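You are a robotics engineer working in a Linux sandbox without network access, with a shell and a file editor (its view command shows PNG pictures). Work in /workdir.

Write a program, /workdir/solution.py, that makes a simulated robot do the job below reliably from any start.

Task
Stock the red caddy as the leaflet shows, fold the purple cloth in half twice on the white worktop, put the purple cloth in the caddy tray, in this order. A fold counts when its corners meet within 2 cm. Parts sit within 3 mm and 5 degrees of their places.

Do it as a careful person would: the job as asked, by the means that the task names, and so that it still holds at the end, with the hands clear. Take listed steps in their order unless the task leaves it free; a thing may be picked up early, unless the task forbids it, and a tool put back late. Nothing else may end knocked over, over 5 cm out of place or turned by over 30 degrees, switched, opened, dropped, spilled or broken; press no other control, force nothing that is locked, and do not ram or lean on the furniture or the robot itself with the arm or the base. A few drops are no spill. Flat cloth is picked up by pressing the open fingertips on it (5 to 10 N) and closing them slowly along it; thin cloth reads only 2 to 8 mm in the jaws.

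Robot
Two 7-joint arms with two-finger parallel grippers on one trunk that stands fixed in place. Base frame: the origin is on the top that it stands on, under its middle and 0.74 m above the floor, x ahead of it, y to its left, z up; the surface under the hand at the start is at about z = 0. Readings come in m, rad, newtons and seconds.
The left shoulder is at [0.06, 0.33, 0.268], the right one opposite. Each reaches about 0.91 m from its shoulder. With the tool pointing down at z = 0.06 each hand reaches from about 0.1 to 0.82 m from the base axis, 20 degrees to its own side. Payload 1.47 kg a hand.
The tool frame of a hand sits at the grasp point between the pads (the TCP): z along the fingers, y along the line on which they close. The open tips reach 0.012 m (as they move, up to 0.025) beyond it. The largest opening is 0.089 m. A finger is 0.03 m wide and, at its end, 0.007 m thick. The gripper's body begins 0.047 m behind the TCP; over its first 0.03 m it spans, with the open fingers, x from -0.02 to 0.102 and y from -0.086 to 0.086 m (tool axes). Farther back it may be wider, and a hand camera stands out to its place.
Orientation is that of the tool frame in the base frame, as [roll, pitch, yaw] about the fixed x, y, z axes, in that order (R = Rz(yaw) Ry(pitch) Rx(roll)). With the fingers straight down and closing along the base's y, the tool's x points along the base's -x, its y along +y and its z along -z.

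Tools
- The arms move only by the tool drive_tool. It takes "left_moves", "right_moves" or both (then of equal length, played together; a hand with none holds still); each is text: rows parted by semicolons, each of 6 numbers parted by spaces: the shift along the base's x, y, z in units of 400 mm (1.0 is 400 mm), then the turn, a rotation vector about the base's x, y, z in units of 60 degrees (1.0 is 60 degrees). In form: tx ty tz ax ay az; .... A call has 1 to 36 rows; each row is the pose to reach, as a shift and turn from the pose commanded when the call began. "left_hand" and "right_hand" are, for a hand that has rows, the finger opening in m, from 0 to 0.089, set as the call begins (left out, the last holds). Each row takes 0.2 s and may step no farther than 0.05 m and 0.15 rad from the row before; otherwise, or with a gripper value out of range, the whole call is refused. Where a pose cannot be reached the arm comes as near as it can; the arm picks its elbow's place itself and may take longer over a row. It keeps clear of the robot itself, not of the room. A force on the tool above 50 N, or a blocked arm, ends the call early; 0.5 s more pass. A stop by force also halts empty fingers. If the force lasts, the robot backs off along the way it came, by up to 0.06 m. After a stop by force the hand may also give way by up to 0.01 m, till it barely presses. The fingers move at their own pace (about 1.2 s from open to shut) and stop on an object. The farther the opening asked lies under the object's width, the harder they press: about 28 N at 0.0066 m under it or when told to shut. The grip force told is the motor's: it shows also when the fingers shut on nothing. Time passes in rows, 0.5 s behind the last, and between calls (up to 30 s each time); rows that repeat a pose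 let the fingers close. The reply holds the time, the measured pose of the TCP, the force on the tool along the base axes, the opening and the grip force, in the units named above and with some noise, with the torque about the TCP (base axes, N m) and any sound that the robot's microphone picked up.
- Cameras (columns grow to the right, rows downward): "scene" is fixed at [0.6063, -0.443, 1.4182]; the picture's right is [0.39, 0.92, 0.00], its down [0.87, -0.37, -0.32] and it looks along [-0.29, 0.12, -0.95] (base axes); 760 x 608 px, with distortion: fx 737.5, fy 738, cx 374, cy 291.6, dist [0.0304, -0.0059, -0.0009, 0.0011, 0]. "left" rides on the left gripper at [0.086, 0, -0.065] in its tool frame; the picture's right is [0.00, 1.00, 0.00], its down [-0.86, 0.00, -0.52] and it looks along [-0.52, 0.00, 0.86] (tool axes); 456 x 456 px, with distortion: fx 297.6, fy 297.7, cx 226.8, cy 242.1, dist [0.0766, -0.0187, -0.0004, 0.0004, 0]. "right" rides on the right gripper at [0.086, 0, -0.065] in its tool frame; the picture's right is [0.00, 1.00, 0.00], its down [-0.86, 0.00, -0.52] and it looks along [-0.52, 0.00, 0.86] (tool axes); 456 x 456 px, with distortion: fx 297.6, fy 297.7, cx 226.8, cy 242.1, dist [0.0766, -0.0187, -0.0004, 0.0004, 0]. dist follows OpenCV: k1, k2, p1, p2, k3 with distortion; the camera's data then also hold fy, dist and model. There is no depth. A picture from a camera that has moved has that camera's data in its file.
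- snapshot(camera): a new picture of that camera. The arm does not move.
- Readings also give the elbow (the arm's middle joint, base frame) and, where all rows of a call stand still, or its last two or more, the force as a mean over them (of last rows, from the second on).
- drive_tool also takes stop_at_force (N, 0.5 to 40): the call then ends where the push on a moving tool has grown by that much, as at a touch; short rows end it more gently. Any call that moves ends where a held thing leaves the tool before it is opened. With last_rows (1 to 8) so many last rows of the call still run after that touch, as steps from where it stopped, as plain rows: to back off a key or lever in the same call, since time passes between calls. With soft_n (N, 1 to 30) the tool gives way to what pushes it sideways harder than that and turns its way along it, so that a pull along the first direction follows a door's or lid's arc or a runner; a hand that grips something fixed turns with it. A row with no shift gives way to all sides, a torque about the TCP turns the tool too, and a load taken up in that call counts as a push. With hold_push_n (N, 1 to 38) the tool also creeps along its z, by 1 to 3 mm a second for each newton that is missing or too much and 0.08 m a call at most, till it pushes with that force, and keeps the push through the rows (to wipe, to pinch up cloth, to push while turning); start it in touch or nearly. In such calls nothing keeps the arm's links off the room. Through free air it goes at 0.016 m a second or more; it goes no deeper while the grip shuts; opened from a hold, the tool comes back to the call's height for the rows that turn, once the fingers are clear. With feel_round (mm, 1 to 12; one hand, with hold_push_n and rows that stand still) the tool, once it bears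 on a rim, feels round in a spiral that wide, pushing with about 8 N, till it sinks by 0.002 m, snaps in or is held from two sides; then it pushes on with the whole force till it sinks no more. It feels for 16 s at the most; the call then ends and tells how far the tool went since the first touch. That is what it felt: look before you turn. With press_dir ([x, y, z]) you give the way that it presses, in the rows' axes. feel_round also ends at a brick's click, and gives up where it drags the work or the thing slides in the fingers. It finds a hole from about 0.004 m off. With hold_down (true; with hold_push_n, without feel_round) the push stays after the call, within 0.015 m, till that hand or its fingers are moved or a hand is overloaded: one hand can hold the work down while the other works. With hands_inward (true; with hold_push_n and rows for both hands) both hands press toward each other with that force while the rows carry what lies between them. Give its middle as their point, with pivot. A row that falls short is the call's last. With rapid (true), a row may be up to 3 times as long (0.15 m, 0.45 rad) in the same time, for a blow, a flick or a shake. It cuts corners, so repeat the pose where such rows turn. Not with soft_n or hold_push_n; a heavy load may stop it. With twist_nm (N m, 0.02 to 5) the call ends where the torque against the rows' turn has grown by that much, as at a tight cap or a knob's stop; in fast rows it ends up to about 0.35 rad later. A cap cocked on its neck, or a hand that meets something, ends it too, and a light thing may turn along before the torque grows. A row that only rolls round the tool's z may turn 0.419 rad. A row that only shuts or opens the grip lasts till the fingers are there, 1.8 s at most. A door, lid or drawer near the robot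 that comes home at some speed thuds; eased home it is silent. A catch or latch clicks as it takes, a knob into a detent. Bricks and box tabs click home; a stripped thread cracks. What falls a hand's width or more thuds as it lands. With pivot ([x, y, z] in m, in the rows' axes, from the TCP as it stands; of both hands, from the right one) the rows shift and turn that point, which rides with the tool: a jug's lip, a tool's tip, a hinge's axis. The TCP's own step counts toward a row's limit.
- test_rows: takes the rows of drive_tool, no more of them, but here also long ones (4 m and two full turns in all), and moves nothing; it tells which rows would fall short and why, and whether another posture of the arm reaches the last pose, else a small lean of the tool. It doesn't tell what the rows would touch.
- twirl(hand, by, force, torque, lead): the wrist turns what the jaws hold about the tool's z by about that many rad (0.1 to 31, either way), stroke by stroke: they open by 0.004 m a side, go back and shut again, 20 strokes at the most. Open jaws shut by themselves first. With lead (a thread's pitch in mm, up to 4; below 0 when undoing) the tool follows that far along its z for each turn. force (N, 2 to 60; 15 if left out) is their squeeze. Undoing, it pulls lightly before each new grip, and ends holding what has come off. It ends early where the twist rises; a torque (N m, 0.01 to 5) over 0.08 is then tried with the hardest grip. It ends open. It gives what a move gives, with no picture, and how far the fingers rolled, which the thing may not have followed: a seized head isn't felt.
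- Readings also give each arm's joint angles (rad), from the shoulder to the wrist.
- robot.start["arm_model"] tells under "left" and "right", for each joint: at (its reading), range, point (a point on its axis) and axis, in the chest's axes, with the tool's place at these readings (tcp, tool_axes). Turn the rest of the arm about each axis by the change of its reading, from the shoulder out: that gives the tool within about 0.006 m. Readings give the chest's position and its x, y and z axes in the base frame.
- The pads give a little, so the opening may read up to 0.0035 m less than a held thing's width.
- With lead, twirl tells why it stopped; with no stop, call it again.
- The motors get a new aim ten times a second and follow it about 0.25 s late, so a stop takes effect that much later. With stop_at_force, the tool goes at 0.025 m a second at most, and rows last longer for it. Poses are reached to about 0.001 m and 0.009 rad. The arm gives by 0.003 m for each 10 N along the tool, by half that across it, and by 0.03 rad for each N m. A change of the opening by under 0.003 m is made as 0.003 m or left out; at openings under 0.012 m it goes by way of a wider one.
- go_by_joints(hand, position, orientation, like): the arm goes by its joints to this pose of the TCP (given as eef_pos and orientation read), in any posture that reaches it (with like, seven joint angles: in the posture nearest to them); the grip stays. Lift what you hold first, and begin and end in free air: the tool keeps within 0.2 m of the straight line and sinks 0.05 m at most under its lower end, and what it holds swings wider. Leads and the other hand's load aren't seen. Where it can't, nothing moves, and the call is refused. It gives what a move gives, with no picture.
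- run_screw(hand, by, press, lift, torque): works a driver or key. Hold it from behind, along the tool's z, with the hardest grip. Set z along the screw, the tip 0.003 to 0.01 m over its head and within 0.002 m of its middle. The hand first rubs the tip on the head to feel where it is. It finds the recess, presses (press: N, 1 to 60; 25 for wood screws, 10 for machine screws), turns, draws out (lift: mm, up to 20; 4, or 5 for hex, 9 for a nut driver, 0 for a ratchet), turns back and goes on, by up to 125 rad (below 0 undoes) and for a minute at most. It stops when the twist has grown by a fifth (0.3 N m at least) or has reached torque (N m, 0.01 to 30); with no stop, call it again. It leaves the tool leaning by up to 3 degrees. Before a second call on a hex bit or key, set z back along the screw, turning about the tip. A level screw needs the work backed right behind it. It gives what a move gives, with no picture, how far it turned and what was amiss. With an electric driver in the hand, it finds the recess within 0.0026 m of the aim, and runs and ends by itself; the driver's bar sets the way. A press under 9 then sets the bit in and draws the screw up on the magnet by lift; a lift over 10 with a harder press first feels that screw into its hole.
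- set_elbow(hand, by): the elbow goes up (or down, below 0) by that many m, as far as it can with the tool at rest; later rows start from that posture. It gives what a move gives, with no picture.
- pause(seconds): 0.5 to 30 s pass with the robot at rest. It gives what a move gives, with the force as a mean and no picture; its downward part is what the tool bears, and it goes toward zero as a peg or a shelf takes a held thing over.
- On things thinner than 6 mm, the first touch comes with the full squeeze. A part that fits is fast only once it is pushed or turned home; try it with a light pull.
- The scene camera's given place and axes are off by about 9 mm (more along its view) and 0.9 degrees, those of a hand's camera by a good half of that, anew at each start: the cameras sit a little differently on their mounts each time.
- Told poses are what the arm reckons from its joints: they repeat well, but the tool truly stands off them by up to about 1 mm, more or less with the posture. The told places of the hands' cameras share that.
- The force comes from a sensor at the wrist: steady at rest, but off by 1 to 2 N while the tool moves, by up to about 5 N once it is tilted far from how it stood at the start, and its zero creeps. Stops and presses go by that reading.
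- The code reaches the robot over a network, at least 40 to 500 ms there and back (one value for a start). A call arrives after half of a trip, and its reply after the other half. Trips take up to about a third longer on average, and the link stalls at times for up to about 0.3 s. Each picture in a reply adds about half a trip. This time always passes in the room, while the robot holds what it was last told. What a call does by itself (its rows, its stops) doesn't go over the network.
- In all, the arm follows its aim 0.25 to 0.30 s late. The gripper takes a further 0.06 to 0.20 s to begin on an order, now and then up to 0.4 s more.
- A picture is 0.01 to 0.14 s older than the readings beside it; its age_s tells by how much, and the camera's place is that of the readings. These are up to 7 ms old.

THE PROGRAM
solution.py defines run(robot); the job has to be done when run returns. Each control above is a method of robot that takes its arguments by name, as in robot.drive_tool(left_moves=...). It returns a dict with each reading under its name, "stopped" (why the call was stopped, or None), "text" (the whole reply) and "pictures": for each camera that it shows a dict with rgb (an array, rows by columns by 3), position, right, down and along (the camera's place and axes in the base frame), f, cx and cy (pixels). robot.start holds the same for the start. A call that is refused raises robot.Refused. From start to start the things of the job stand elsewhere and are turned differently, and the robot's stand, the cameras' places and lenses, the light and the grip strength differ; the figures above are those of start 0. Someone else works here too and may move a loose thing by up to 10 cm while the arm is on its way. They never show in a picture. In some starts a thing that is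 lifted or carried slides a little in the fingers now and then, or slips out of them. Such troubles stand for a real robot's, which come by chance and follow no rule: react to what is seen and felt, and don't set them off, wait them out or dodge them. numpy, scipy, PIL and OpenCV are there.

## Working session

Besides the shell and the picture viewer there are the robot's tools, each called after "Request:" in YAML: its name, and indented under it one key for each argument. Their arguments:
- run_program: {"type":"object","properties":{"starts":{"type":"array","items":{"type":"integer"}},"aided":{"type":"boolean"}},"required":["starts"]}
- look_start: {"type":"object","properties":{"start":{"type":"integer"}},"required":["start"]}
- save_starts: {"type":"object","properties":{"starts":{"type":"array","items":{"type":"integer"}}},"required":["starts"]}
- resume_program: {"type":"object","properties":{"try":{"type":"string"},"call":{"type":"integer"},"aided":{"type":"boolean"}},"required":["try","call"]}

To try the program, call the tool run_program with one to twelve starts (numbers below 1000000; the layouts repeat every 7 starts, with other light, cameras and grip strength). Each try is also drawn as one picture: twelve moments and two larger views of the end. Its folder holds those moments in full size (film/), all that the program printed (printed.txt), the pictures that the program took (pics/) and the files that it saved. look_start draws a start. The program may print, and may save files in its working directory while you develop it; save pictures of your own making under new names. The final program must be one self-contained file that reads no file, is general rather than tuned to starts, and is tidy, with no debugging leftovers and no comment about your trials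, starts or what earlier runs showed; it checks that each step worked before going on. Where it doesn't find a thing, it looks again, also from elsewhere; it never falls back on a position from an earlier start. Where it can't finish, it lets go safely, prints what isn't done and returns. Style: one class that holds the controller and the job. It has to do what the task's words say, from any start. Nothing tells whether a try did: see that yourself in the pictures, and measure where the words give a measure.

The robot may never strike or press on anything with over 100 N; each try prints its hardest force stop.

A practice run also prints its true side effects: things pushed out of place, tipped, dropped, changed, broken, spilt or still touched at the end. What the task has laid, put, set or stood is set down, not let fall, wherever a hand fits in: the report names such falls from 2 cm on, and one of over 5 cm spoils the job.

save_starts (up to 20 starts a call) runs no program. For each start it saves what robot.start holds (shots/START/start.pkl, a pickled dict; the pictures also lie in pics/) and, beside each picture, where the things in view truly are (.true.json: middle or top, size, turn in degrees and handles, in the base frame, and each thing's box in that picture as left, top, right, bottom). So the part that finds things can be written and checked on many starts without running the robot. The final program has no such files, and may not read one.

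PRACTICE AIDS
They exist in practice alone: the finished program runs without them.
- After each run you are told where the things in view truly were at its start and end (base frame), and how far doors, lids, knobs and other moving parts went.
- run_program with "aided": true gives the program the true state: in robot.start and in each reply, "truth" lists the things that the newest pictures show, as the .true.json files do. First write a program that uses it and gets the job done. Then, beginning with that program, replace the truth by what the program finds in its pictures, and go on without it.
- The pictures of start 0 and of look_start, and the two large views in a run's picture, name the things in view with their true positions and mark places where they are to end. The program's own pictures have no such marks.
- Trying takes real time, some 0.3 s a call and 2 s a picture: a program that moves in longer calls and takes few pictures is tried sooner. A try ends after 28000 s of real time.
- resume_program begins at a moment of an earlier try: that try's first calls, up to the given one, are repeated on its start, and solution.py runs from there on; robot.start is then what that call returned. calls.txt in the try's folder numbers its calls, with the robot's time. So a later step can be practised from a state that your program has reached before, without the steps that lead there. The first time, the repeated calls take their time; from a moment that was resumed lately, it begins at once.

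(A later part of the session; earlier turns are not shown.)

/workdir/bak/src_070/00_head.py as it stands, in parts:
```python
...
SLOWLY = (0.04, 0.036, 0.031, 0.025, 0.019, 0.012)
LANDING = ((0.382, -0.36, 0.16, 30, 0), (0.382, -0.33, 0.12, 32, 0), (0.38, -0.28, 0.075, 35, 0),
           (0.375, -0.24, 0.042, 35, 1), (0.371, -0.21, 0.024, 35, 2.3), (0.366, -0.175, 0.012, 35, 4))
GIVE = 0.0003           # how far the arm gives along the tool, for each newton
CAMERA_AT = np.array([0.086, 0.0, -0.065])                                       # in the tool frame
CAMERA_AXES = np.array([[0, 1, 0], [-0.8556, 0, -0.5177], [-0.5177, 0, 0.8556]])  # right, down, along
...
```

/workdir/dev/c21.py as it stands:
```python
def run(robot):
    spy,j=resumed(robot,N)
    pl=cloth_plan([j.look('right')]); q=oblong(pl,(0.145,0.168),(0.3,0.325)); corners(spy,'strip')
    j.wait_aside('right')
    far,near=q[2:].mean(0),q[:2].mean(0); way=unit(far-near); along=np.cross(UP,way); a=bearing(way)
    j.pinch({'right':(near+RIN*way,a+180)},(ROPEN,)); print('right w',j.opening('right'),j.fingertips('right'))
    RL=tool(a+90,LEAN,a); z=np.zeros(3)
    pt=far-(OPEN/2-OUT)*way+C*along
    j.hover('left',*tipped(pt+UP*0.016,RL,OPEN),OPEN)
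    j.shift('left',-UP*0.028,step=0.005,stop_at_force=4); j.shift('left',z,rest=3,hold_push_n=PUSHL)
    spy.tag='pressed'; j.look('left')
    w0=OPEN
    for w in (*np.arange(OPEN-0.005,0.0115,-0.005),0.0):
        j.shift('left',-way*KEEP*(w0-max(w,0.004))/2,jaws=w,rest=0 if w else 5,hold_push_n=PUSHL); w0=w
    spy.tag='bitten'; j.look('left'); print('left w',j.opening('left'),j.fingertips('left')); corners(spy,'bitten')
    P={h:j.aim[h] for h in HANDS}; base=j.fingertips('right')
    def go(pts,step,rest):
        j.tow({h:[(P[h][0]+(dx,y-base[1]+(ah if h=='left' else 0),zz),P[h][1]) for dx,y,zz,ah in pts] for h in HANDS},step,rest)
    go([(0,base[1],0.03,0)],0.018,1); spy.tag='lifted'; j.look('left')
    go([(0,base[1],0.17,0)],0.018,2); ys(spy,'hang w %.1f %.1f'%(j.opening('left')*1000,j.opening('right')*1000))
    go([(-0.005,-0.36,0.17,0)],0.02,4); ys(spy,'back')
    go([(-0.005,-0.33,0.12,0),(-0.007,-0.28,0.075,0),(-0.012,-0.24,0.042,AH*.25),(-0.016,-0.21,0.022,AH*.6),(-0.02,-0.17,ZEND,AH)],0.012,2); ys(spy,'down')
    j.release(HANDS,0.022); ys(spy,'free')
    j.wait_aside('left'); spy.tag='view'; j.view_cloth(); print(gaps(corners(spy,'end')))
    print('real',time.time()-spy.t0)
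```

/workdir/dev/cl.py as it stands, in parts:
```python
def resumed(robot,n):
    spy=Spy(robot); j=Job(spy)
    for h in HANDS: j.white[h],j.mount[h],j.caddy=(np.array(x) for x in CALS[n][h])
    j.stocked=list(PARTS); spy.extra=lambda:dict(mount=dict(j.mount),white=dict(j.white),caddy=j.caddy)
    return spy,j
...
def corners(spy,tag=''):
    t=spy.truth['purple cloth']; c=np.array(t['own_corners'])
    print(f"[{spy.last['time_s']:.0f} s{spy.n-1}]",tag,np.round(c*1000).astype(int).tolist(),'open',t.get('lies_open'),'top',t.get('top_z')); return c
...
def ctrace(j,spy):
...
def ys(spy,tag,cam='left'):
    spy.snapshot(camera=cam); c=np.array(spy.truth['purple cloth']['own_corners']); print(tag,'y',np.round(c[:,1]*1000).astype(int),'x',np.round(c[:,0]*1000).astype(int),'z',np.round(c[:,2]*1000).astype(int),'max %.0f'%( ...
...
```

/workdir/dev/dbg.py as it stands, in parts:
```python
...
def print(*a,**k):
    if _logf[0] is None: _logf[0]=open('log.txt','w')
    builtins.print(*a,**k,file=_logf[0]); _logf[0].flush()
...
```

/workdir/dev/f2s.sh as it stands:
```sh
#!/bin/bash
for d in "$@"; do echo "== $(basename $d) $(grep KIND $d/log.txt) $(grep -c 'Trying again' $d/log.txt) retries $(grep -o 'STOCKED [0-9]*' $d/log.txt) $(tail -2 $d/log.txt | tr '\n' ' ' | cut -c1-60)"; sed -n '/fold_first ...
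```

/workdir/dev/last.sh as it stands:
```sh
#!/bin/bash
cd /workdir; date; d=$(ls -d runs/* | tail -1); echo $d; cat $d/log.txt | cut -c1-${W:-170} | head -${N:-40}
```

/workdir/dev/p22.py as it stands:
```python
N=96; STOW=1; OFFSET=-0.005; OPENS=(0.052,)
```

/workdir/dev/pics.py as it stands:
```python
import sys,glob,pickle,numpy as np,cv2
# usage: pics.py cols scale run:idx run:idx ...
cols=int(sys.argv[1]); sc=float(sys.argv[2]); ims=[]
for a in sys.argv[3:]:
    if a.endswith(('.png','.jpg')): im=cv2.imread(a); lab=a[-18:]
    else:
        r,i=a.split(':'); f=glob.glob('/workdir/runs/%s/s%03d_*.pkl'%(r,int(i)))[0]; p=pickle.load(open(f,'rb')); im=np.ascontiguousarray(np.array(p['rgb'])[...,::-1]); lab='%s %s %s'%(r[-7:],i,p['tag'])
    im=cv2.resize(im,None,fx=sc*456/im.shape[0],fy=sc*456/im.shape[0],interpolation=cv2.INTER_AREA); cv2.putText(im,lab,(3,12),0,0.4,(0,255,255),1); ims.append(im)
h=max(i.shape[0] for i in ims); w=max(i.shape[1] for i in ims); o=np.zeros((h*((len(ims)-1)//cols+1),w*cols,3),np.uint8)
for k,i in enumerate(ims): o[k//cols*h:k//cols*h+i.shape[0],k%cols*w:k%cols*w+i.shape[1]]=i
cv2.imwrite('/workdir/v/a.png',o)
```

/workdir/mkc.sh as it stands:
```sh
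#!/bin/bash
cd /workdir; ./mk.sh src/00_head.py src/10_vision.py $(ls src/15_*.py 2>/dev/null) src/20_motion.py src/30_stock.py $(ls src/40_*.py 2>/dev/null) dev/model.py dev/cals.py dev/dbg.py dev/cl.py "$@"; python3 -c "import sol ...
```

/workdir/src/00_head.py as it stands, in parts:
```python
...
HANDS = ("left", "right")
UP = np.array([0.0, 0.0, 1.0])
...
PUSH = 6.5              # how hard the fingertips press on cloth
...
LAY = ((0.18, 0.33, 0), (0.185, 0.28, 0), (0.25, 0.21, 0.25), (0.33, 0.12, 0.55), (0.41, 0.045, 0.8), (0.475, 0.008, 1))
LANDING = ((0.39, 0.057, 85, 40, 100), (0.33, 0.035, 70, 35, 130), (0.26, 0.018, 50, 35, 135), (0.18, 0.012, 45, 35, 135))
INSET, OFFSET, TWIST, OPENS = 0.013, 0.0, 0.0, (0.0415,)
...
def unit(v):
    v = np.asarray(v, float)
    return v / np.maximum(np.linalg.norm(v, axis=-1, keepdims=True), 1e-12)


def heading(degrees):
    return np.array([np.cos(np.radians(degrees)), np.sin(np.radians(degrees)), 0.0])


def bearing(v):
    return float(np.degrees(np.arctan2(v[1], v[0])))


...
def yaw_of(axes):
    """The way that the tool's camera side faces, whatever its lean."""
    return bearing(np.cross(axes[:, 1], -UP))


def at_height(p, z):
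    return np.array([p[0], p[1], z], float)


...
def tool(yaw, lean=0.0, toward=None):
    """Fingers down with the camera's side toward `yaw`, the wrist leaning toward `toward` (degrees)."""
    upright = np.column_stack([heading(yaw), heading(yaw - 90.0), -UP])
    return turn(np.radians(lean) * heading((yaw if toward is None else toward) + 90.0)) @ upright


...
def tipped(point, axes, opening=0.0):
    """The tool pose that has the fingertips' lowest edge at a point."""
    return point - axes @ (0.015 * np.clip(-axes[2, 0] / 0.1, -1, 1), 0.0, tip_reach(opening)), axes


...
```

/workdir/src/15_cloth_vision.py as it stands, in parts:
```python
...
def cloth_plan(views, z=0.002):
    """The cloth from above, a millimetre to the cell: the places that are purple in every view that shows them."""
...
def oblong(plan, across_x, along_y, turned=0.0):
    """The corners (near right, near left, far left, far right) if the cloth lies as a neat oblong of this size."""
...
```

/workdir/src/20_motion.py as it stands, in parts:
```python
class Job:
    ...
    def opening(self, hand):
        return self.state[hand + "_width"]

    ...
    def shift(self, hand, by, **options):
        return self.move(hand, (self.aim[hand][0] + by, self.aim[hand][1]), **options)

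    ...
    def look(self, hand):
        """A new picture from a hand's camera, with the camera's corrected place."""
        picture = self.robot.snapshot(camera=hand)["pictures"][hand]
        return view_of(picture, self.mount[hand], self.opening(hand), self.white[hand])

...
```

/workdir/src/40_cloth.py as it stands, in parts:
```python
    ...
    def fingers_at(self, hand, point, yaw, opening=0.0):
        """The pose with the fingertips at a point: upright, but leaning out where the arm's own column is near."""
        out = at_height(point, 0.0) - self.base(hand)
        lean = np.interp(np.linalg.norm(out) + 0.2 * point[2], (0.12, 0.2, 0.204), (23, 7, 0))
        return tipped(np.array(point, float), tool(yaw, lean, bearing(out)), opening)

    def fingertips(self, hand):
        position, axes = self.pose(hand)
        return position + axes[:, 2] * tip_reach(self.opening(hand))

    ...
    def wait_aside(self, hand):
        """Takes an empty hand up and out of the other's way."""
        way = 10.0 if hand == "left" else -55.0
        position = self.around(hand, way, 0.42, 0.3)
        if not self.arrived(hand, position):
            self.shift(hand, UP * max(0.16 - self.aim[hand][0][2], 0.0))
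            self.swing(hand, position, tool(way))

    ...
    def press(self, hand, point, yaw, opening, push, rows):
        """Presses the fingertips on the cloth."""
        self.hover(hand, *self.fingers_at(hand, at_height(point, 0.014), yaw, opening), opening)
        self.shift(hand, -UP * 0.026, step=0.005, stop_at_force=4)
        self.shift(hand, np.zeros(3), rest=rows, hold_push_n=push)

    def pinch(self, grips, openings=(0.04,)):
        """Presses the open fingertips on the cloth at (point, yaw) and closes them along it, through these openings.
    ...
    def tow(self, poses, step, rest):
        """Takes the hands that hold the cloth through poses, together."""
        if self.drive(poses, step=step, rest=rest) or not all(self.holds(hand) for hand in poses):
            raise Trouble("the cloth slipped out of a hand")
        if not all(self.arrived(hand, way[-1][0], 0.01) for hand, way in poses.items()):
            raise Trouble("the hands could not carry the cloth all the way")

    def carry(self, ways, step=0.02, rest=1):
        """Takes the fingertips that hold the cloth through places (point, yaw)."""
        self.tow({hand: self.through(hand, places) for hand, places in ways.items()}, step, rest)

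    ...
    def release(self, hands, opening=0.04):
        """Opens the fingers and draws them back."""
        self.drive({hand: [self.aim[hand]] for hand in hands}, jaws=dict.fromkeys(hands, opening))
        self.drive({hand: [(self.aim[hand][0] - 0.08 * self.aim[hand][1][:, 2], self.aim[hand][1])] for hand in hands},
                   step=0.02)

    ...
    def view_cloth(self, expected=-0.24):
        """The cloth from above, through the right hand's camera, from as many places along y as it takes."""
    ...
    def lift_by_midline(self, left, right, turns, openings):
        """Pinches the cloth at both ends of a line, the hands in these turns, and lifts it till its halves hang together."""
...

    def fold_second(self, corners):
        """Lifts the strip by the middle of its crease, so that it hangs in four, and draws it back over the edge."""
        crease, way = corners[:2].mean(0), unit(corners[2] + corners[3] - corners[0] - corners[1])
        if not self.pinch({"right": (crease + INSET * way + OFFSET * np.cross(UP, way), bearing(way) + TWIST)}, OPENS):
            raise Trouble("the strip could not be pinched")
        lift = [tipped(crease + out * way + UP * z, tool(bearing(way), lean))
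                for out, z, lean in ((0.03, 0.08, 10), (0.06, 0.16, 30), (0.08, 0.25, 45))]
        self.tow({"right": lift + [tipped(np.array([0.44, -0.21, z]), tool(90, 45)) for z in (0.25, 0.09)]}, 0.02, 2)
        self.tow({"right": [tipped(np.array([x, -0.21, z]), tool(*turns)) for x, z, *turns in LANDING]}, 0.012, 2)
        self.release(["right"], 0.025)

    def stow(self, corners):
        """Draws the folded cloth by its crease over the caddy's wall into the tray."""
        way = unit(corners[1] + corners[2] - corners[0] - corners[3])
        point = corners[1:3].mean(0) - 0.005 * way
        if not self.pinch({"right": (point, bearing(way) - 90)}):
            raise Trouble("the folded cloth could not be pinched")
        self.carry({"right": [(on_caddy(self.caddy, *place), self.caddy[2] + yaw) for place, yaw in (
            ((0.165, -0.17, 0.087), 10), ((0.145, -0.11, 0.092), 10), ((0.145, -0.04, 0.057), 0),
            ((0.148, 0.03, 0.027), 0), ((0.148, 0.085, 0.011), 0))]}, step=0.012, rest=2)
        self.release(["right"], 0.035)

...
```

```bash
cd /workdir; dev/f2s.sh runs/082_*
```

```text
== 082_start100 KIND 0.013 0.0 0.0415 1 3 retries STOCKED 239 GAVE UP dev limit real 1506 
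[428 s36] view [[393,-394,1],[397,-83,6],[399,-78,9],[395,-388,2]] sides [313 158 314 158] stray 3 gaps [  6   6 316]
     pinch right [ 254 -230    2] yaw -2 w 5.1
     tow w 3.5 y [-237 -222 -228 -222] x [428 417 397 433] z [-109  -97    8 -104] max 121
     tow w 3.2 y [-235 -236 -228 -215] x [380 378 238 376] z [5 1 9 6] max 142
[466 s39] view [[380,-235,6],[379,-236,1],[239,-228,9],[377,-215,6]] sides [151 158 182 166] stray 16 gaps [  5  20 141]
     pinch right [ 214 -160    4] yaw 43 w 0.0
[478] stow TROUBLE the folded cloth could not be pinched
[496 s40] view [[381,-234,6],[379,-234,1],[238,-230,7],[376,-213,6]] sides [149 163 178 164] stray 14 gaps [  5  22 143]
== 082_start101 KIND 0.002 0.0 0.0415 1 0 retries STOCKED 225 GAVE UP end real 801 
[394 s36] view [[392,-393,1],[398,-81,5],[401,-78,8],[394,-387,2]] sides [314 158 314 158] stray 3 gaps [  5   6 315]
     pinch right [ 245 -229    2] yaw -2 w 3.2
     tow w 3.2 y [-213 -228 -219 -204] x [451 425 420 454] z [-116 -105 -106 -110] max 38
     tow w 2.9 y [-191 -200 -187 -182] x [393 387 387 388] z [ 8  1  1 10] max 20
[427 s39] view [[393,-191,8],[387,-200,1],[387,-187,1],[388,-182,10]] sides [158 165 161 162] stray 4 gaps [10 10 20]
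     pinch right [ 225 -147    4] yaw 50 w 3.2
[453 s40] view [[314,23,13],[306,25,6],[312,26,5],[320,40,12]] sides [158 155 162 164] stray 5 gaps [ 6  9 21]
== 082_start102 KIND 0.002 -0.005 0.031 1 0 retries STOCKED 225 GAVE UP end real 848 
[388 s36] view [[396,-394,1],[398,-83,5],[400,-78,7],[398,-388,3]] sides [315 156 316 156] stray 3 gaps [  6   7 316]
     pinch right [ 246 -237    2] yaw -0 w 1.5
     tow w 1.5 y [-253 -209 -208 -226] x [429 413 415 439] z [-131 -122 -107 -107] max 53
     tow w 1.5 y [-232 -230 -214 -198] x [409 401 385 384] z [4 1 3 6] max 42
[419 s39] view [[410,-231,4],[402,-230,1],[385,-214,2],[385,-198,6]] sides [157 169 189 147] stray 21 gaps [ 9 16 41]
     pinch right [ 240 -143    2] yaw 41 w 1.9
[444 s40] view [[327,2,10],[332,6,5],[322,28,5],[328,58,11]] sides [163 178 205 152] stray 26 gaps [ 8 24 56]
== 082_start103 KIND 0.008 0.0 0.0415 6 0 retries STOCKED 235 GAVE UP end real 836 
[403 s36] view [[393,-393,2],[396,-81,5],[397,-77,9],[394,-388,4]] sides [310 158 315 157] stray 4 gaps [  5   6 316]
     pinch right [ 251 -230    2] yaw -1 w 3.1
     tow w 3.1 y [-222 -176 -187 -208] x [457 412 399 478] z [-111  -61   10 -103] max 139
     tow w 3.1 y [-211 -195 -183 -204] x [388 379 251 384] z [2 1 1 5] max 140
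[442 s39] view [[388,-211,2],[380,-195,1],[251,-183,1],[384,-204,4]] sides [159 160 150 164] stray 8 gaps [  8  10 140]
     pinch right [ 221 -154    3] yaw 46 w 2.0
[469 s40] view [[312,-3,10],[312,0,5],[311,23,5],[323,26,14]] sides [161 160 184 161] stray 14 gaps [ 6 15 31]
== 082_start104 KIND 0.013 0.0 0.0415 1 1 retries STOCKED 247 GAVE UP end real 835 
[418 s37] view [[395,-396,1],[397,-84,5],[398,-80,7],[398,-390,2]] sides [313 156 316 157] stray 4 gaps [  5   7 316]
     pinch right [ 257 -233    2] yaw -1 w 3.5
     tow w 3.3 y [-205 -190 -201 -201] x [454 419 388 458] z [-106  -32    6 -102] max 130
     tow w 3.3 y [-212 -189 -197 -210] x [377 331 268 373] z [1 1 1 3] max 110
[454 s40] view [[377,-212,1],[331,-189,1],[268,-197,1],[374,-210,3]] sides [164 152 135 161] stray 10 gaps [  4  48 110]
     pinch right [ 223 -163    3] yaw 42 w 2.4
[481 s41] view [[314,0,5],[283,9,6],[256,14,5],[334,48,5]] sides [157 149 186 162] stray 15 gaps [27 32 85]
== 082_start105 KIND 0.002 0.0 0.0415 1 0 retries STOCKED 246 GAVE UP end real 940 
[431 s36] view [[393,-394,1],[397,-83,6],[399,-76,8],[395,-387,2]] sides [311 158 316 157] stray 4 gaps [  7   8 318]
     pinch right [ 243 -230    1] yaw -1 w 4.0
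     tow w 4.0 y [-235 -215 -218 -172] x [395 389 384 437] z [   1    1    1 -108] max 133
     tow w 2.4 y [-213 -204 -206 -201] x [372 349 345 386] z [1 1 1 1] max 41
[470 s39] view [[372,-213,1],[350,-204,1],[345,-206,1],[386,-201,1]] sides [160 153 146 164] stray 7 gaps [ 5 18 41]
     pinch right [ 231 -141    3] yaw 43 w 2.0
[498 s40] view [[313,18,16],[295,39,6],[298,30,5],[321,35,12]] sides [157 154 175 158] stray 5 gaps [10 19 29]
== 082_start106 KIND 0.002 -0.005 0.031 1 2 retries STOCKED 413 GAVE UP end real 1220 
[623 s60] view [[396,-393,2],[395,-82,4],[399,-79,7],[397,-391,3]] sides [314 156 314 158] stray 3 gaps [  2   6 314]
     pinch right [ 245 -236    2] yaw -1 w 3.6
     tow w 3.2 y [-191 -191 -211 -180] x [458 395 413 462] z [-113  -51  -17 -108] max 108
     tow w 3.2 y [-203 -185 -257 -193] x [392 352 324 388] z [1 1 1 1] max 91
[666 s63] view [[392,-203,1],[352,-185,1],[324,-257,1],[388,-193,1]] sides [153 135 154 171] stray 13 gaps [11 37 91]
     pinch right [ 231 -156    6] yaw 47 w 5.9
[699 s64] view [[296,20,6],[265,35,5],[227,42,5],[308,38,7]] sides [166 147 147 162] stray 9 gaps [22 34 81]
== 082_start107 KIND 0.008 0.0 0.0415 6 0 retries STOCKED 247 GAVE UP end real 987 
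[437 s36] view [[393,-397,1],[397,-86,6],[395,-81,12],[395,-390,3]] sides [312 156 314 158] stray 4 gaps [  8   8 316]
     pinch right [ 251 -231    2] yaw -2 w 2.8
     tow w 2.4 y [-181 -260 -213 -174] x [463 420 389 462] z [-108  -88    1 -101] max 136
     tow w 2.4 y [-189 -275 -224 -176] x [383 362 257 374] z [2 1 1 3] max 131
[482 s39] view [[383,-188,2],[362,-275,1],[257,-224,1],[375,-175,3]] sides [184  77 165 221] stray 24 gaps [ 15  90 131]
     pinch right [ 236 -165    7] yaw 51 w 3.6
[510 s40] view [[321,38,6],[224,-4,5],[252,15,16],[323,58,7]] sides [195 179 133 199] stray 31 gaps [ 20  36 117]
== 082_start108 KIND 0.013 0.0 0.0415 1 4 retries STOCKED 463 GAVE UP dev limit real 1500 
[643 s71] view [[393,-393,2],[399,-84,5],[400,-82,12],[395,-390,3]] sides [315 159 310 158] stray 3 gaps [  4   7 311]
     pinch right [ 256 -231    1] yaw -1 w 3.6
     tow w 3.6 y [-221 -216 -210 -210] x [461 447 437 457] z [-104 -100  -98 -101] max 27
     tow w 3.6 y [-204 -202 -190 -197] x [383 380 379 381] z [ 8  1  1 10] max 16
[677 s74] view [[383,-204,9],[380,-201,1],[379,-190,1],[381,-197,11]] sides [154 167 166 161] stray 6 gaps [ 8  9 17]
     pinch right [ 214 -150    4] yaw 48 w 7.9
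[698] stow TROUBLE the cloth slipped out of a hand
[724 s77] view [[299,3,16],[301,7,5],[308,12,5],[304,18,14]] sides [157 157 165 166] stray 11 gaps [ 9 12 17]
== 082_start109 KIND 0.002 0.0 0.0415 1 0 retries STOCKED 233 GAVE UP end real 948 
[401 s36] view [[394,-392,1],[397,-81,5],[400,-77,7],[395,-387,3]] sides [313 157 314 160] stray 4 gaps [  5   5 315]
     pinch right [ 243 -229    2] yaw -1 w 3.9
     tow w 3.5 y [-194 -226 -221 -181] x [431 405 394 444] z [-121    1    1 -115] max 132
     tow w 3.5 y [-216 -232 -232 -205] x [396 289 280 390] z [2 1 1 5] max 117
[438 s39] view [[396,-216,2],[289,-232,1],[280,-232,1],[390,-205,5]] sides [156 154 169 151] stray 11 gaps [  9  13 117]
     pinch right [ 234 -144    3] yaw 42 w 1.6
[465 s40] view [[350,15,6],[308,16,5],[226,56,7],[357,57,6]] sides [130 169 191 155] stray 15 gaps [ 42  43 131]
== 082_start98 KIND 0.002 -0.005 0.031 1 0 retries STOCKED 252 GAVE UP end real 954 
[432 s36] view [[392,-396,1],[397,-84,5],[400,-78,6],[396,-388,2]] sides [314 155 317 158] stray 4 gaps [  7   9 318]
     pinch right [ 246 -236    2] yaw -1 w 1.7
     tow w 1.7 y [-182 -203 -191 -150] x [484 419 369 490] z [-114   -3    2  -85] max 164
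     tow w 1.7 y [-192 -170 -192 -175] x [395 383 267 366] z [3 1 1 6] max 128
[470 s39] view [[396,-192,3],[383,-170,1],[267,-192,1],[366,-175,6]] sides [172 100 137 182] stray 11 gaps [ 18  26 129]
     pinch right [ 241 -167    6] yaw 60 w 2.7
[498 s40] view [[293,28,21],[291,14,9],[287,16,9],[282,54,17]] sides [205 159 113 159] stray 13 gaps [ 4 18 42]
== 082_start99 KIND 0.008 0.0 0.0415 6 4 retries STOCKED 523 GAVE UP dev limit real 1522 
```

```bash
cd /workdir; cp src/40_cloth.py dev/40_cloth_onehand.py; python3 - <<'E'
s=open('src/40_cloth.py').read()
a=s.index("    def fold_second("); b=s.index("    def stow(")
s=s[:a]+'''    def fold_second(self, corners):
        """Lifts the strip by its middle and lays it down toward the caddy.

        Both hands close at once and slowly, so that both layers rise into one ridge. The left hand, which has the
        open edges, leans and runs ahead, so that it draws their corners even.
        """
        self.wait_aside("right")
        span = self.lift_by_midline(corners[2:].mean(0), corners[:2].mean(0), [HANDS], SLOWLY)
        self.land(span)

    def land(self, span):
        poses = {hand: [] for hand in HANDS}
        for x, y, z, lean, ahead in LANDING:
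            point = np.array([x, y, z])
            poses["left"].append(tipped(point, tool(0, lean, 90)))
            poses["right"].append(self.fingers_at("right", point - span * heading(ahead), 180))
        self.tow({hand: way[:1] for hand, way in poses.items()}, 0.02, 4)
        self.tow({hand: way[1:] for hand, way in poses.items()}, 0.012, 2)
        self.release(HANDS, 0.022)

'''+s[b:]
open('src/40_cloth.py','w').write(s)
s=open('src/00_head.py').read()
a=s.index("LANDING = "); b=s.index("GIVE = ")
s=s[:a]+'''LANDING = ((0.382, -0.36, 0.16, 30, 0), (0.382, -0.33, 0.12, 32, 0), (0.38, -0.28, 0.075, 35, 0),
           (0.375, -0.24, 0.042, 35, 1), (0.371, -0.21, 0.024, 35, 2.3), (0.366, -0.175, 0.012, 35, 4))
SLOWLY = (0.0415, 0.038, 0.033, 0.027, 0.02, 0.012)
'''+s[b:]
open('src/00_head.py','w').write(s)
E
cat > dev/c25.py <<'E'
def run(robot):
    spy,j=resumed(robot,N); ctrace(j,spy)
    pl=cloth_plan([j.look('right')]); q=oblong(pl,(0.145,0.168),(0.3,0.325)); corners(spy,'strip')
    far,near=q[2:].mean(0)+(0,DY,0),q[:2].mean(0); way=unit(far-near); a=bearing(way); z=np.zeros(3)
    j.wait_aside('right')
    def sh(tag): spy.tag=tag; ys(spy,tag+' w %.1f %.1f'%(j.opening('left')*1000,j.opening('right')*1000))
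    j.press('left',far-LIN*way,a,SLOWLY[0],PUSH,3)
    if UPFIRST: j.shift('left',UP*0.02)
    j.pinch({'right':(near+RIN*way,a+180)},RSLOW); sh('right shut')
    if LIFT: j.shift('right',UP*LIFT+way*FWD,step=0.01,rest=1); sh('right up')
    if UPFIRST: j.shift('left',-UP*0.03,step=0.005,stop_at_force=4); j.shift('left',z,rest=3,hold_push_n=PUSH); sh('left down')
    for k,w in enumerate((*SLOWLY[1:],0.0)):
        j.shift('left',z,jaws=w,rest=0 if w else 5,hold_push_n=PUSH)
        if k in(1,3,5): sh('close')
    j.carry({h:[(at_height(j.fingertips(h),0.168),yaw_of(j.aim[h][1]))] for h in HANDS},0.018,rest=2); sh('hang')
    if LAND:
        j.land(j.span()); j.wait_aside('left'); pl=j.view_cloth()
    print('real',time.time()-spy.t0)
E
echo "N=96; DY=0.001; LIN=0.013; RIN=0.013; RSLOW=(0.0415,); UPFIRST=0; LIFT=0.02; FWD=0; LAND=0" > dev/p22.py; ./mkc.sh dev/p22.py dev/c25.py
```

```text
(no output)
```

Request:
resume_program:
  try: "074_start96"
  call: 210
  aided: true

```text
start 96: the program ran to its end; ended at 490 s after 28 calls; force stops 0; side effects: wiping cloth is still touched; picture: runs/083_start96/film.png
truly, at the start (base frame, m): cleaner can middle [0.207, -0.451, 0.067], turned 92.0 degrees; dye can middle [0.094, -0.624, 0.067], turned 150.0 degrees; developer can middle [0.216, -0.559, 0.067], turned 142.0 degrees; pocket lamp middle [0.242, -0.643, 0.052], turned 64.0 degrees; marking crayon middle [0.339, -0.518, 0.043], turned 58.0 degrees; purple cloth middle [0.227, -0.266, 0.019], its own corners [[0.198, -0.319, 0.001], [0.143, -0.22, 0.001], [0.334, -0.243, 0.001], [0.223, -0.389, 0.002]], 28% lying open; white worktop top [0.044, -0.24, 0.0], turned 90.0 degrees; caddy tray top [0.255, 0.095, 0.004], turned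 90.0 degrees; red caddy middle [0.217, 0.095, 0.021], turned 90.0 degrees; clipboard middle [-0.148, -0.73, 0.009], turned 94.0 degrees
truly, at the end (base frame, m): cleaner can middle [0.108, -0.003, 0.071], turned 143.0 degrees; dye can middle [0.108, 0.058, 0.071], turned -48.0 degrees; pocket lamp middle [0.107, 0.107, 0.056], turned -152.0 degrees; purple cloth middle [0.313, -0.232, 0.093], its own corners [[0.364, -0.246, 0.001], [0.342, -0.23, 0.002], [0.386, -0.227, 0.021], [0.392, -0.233, 0.023]], 7% lying open; white worktop top [0.044, -0.24, 0.0], turned 90.0 degrees; red caddy middle [0.217, 0.095, 0.021], turned 90.0 degrees; leaflet middle [-0.145, -0.298, 0.133], turned 103.0 degrees
```

```bash
cd /workdir; dev/last.sh; python3 dev/pics.py 3 1.0 083_start96:{1,2,3,4,5,6}
```

```text
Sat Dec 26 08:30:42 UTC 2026
runs/083_start96
[437 s0] strip [[392, -396, 1], [393, -82, 6], [392, -76, 11], [396, -389, 2]] open 0.5 top 0.011
     pinch right [ 253 -232    1] yaw 179 w 3.4
right shut w 39.5 3.4 y [-395  -85  -79 -388] x [379 381 378 383] z [ 1  7 11  2] max 316
right up w 39.5 3.0 y [-394  -84  -78 -388] x [378 381 380 382] z [ 1  6 11  2] max 316
close w 33.4 3.0 y [-394  -87  -81 -387] x [378 385 385 382] z [ 1  6 10  2] max 313
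close w 20.9 3.0 y [-388  -95  -88 -381] x [383 394 392 387] z [ 1  6 11  2] max 300
close w 3.4 3.0 y [-383  -99  -93 -376] x [388 399 398 392] z [ 1  6 10  2] max 290
hang w 2.7 3.0 y [-246 -230 -227 -233] x [364 342 386 392] z [ 1  2 21 23] max 54
real 156.97385787963867
```

View /workdir/v/a.png

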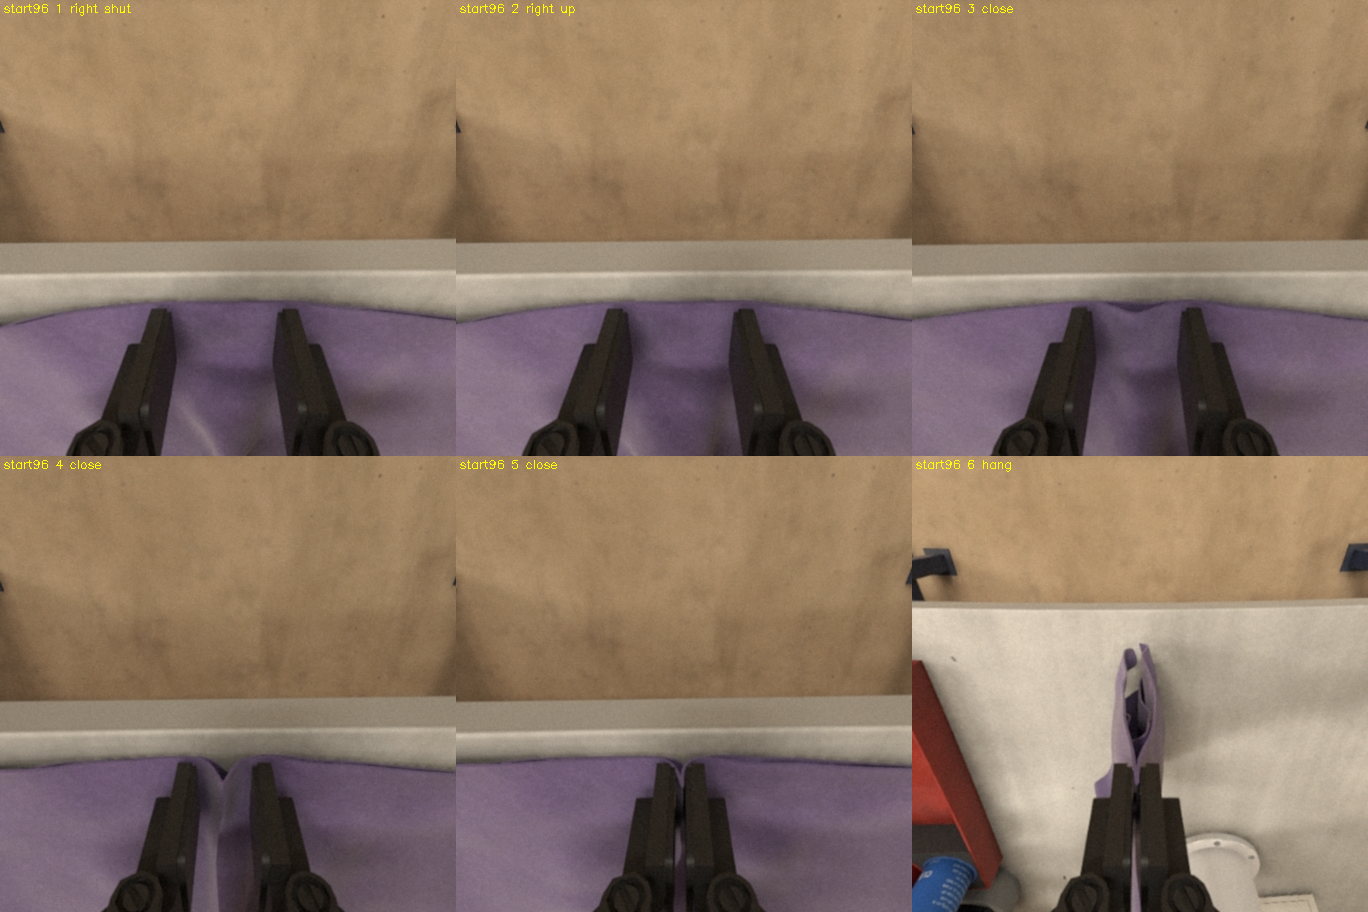

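```bash
cd /workdir; echo "N=96; DY=0.001; LIN=0.02; RIN=0.01; RSLOW=(0.0415,); UPFIRST=1; LIFT=0.05; FWD=0.012; LAND=0" > dev/p22.py; ./mkc.sh dev/p22.py dev/c25.py
```

```text
(no output)
```

Request:
resume_program:
  try: "074_start96"
  call: 210
  aided: true

```text
start 96: the program ran to its end; ended at 498 s after 32 calls; force stops 0; side effects: wiping cloth is still touched; picture: runs/084_start96/film.png
truly, at the start (base frame, m): cleaner can middle [0.207, -0.451, 0.067], turned 92.0 degrees; dye can middle [0.094, -0.624, 0.067], turned 150.0 degrees; developer can middle [0.216, -0.559, 0.067], turned 142.0 degrees; pocket lamp middle [0.242, -0.643, 0.052], turned 64.0 degrees; marking crayon middle [0.339, -0.518, 0.043], turned 58.0 degrees; purple cloth middle [0.227, -0.266, 0.019], its own corners [[0.198, -0.319, 0.001], [0.143, -0.22, 0.001], [0.334, -0.243, 0.001], [0.223, -0.389, 0.002]], 28% lying open; white worktop top [0.044, -0.24, 0.0], turned 90.0 degrees; caddy tray top [0.255, 0.095, 0.004], turned 90.0 degrees; red caddy middle [0.217, 0.095, 0.021], turned 90.0 degrees; clipboard middle [-0.148, -0.73, 0.009], turned 94.0 degrees
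truly, at the end (base frame, m): cleaner can middle [0.108, -0.003, 0.071], turned 143.0 degrees; dye can middle [0.108, 0.058, 0.071], turned -48.0 degrees; developer can middle [0.107, 0.157, 0.071], turned -76.0 degrees; pocket lamp middle [0.107, 0.107, 0.056], turned -152.0 degrees; purple cloth middle [0.305, -0.233, 0.085], its own corners [[0.319, -0.293, 0.002], [0.314, -0.192, 0.007], [0.383, -0.23, 0.02], [0.386, -0.253, 0.021]], 12% lying open; white worktop top [0.044, -0.24, 0.0], turned 90.0 degrees; red caddy middle [0.217, 0.095, 0.021], turned 90.0 degrees; leaflet middle [-0.145, -0.298, 0.133], turned 103.0 degrees
```

```bash
cd /workdir; dev/last.sh; python3 dev/pics.py 4 0.85 084_start96:{1,2,3,4,5,6,7}
```

```text
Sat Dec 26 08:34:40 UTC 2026
runs/084_start96
[437 s0] strip [[392, -396, 1], [393, -82, 6], [392, -76, 11], [396, -389, 2]] open 0.5 top 0.011
     pinch right [ 250 -231    1] yaw 179 w 2.3
right shut w 39.5 2.3 y [-395  -86  -80 -389] x [372 380 378 377] z [ 1  7 11  2] max 315
right up w 39.5 2.3 y [-395  -87  -81 -389] x [365 376 374 369] z [ 1  7 11  2] max 314
left down w 39.9 2.3 y [-395  -88  -82 -389] x [365 376 374 369] z [ 1  7 11  2] max 313
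close w 33.8 2.3 y [-394  -90  -84 -387] x [366 377 375 370] z [ 1  6 10  2] max 310
close w 20.1 2.3 y [-388  -96  -91 -381] x [371 380 380 375] z [ 1  6 10  2] max 297
close w 4.2 2.3 y [-386  -99  -94 -377] x [374 383 382 379] z [ 1  6 11  2] max 292
hang w 2.3 2.3 y [-293 -192 -230 -253] x [319 314 383 386] z [ 2  7 20 21] max 101
real 152.40838432312012
```

View /workdir/v/a.png

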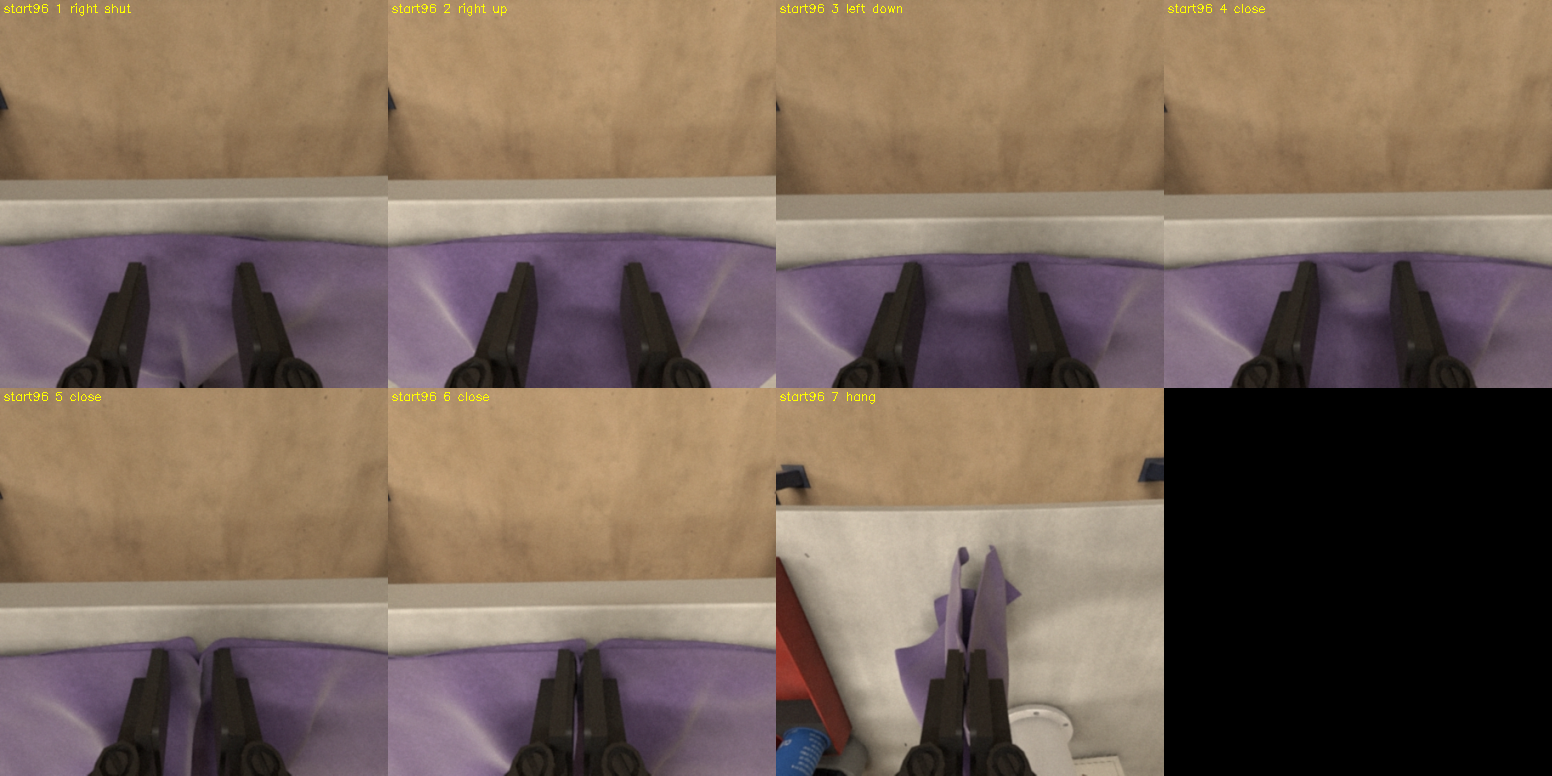

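```bash
cd /workdir; for n in 86 90 91 93 94 95; do echo == $n; grep -A6 "stretch  *-> 0.2[56]" runs/074_start$n/log.txt | grep -e " view " -e "stretch" -e lay_out -e TROUBLE | cut -c1-170; done; tail -12 runs/074_start86/log.txt | cut -c1-220
```

```text
== 86
[589 s64] stretch  -> 0.2650
[618 s66] lay_out  -> True
[626 s67] view [[215,-92,1],[410,-91,-105],[428,-396,-124],[252,-393,1]] sides [312 198 304 193] stray 14 gaps [216 222 392]
== 90
[530 s43] stretch  -> 0.2650
[559 s45] lay_out  -> True
[567 s46] view [[437,-63,-112],[233,-79,6],[257,-384,12],[422,-357,-142]] sides [303 186 306 173] stray 7 gaps [227 236 388]
== 91
[1085 s111] stretch  -> 0.2530
[1107 s112] view [[414,-377,-91],[410,-71,-62],[205,-80,20],[210,-357,24]] sides [268 200 305 185] stray 19 gaps [221 235 380]
[1147 s115] view [[223,-275,1],[287,-422,15],[303,-691,6],[318,-483,6]] sides [481 220 214 143] stray 29 gaps [ 69 161 424]
== 93
[590 s76] stretch  -> 0.2690
[607 s78] lay_out  -> True
[616 s79] view [[210,-408,1],[205,-101,1],[408,-85,-100],[421,-395,-107]] sides [313 212 308 206] stray 6 gaps [227 237 392]
[716 s80] view [[392,-394,2],[399,-83,5],[402,-77,6],[394,-390,3]] sides [314 155 316 157] stray 3 gaps [  5   7 317]
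[1406 s119] stretch  -> 0.2650
[1430 s120] view [[218,-356,26],[257,-98,9],[392,-32,7],[417,-326,-78]] sides [232 223 321 205] stray 21 gaps [150 227 368]
[1480 s123] view [[224,-468,18],[299,-697,8],[338,-571,1],[276,-463,1]] sides [287 121 143 168] stray 29 gaps [ 55 125 241]
== 94
[1015 s62] stretch  -> 0.2650
[1046 s64] lay_out  -> True
[1055 s65] view [[442,-94,-94],[262,-98,1],[219,-402,1],[414,-370,-108]] sides [313 189 294 210] stray 12 gaps [204 226 392]
== 95
[935 s66] stretch  -> 0.2650
[959 s67] view [[254,-368,17],[201,-95,18],[413,-110,-89],[412,-402,-38]] sides [295 193 311 212] stray 16 gaps [171 238 377]
[1021 s73] view [[363,-459,2],[329,-719,14],[280,-493,2],[422,-411,-123]] sides [159 150 186 386] stray 31 gaps [ 90 146 350]
[774 s75] stretch  -> 0.3242
[792 s76] view [[169,-127,4],[348,-329,1],[245,-474,8],[318,-328,9]] sides [415 173 113 274] stray 39 gaps [ 31 163 355]
     tip right [ 0.346 -0.33 ] @-6 [38 35 31] corner 1 at 2 mm
     pinch right [ 327 -327    2] yaw -9 w 2.5
[816 s77] stretch  -> 0.2430
Trying again: the cloth does not hang by one side
  [824.0] put_down go_by_joints left [0.4117 0.0025 0.4145] w 0.0396 F [1.1, 2.0, 1.4] q [ 1.12  0.06 -0.41  1.44  0.05  1.65  1.97]  stopped (right hand): the held thing left the tool; the commanded pose is now the meas
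[826] lay_alone TROUBLE the cloth slipped out of a hand
[833 s77] put_down  -> None
no plan
Giving up: the cloth was not found. Not done: fold the cloth twice and put it in the tray.
real 1465
```

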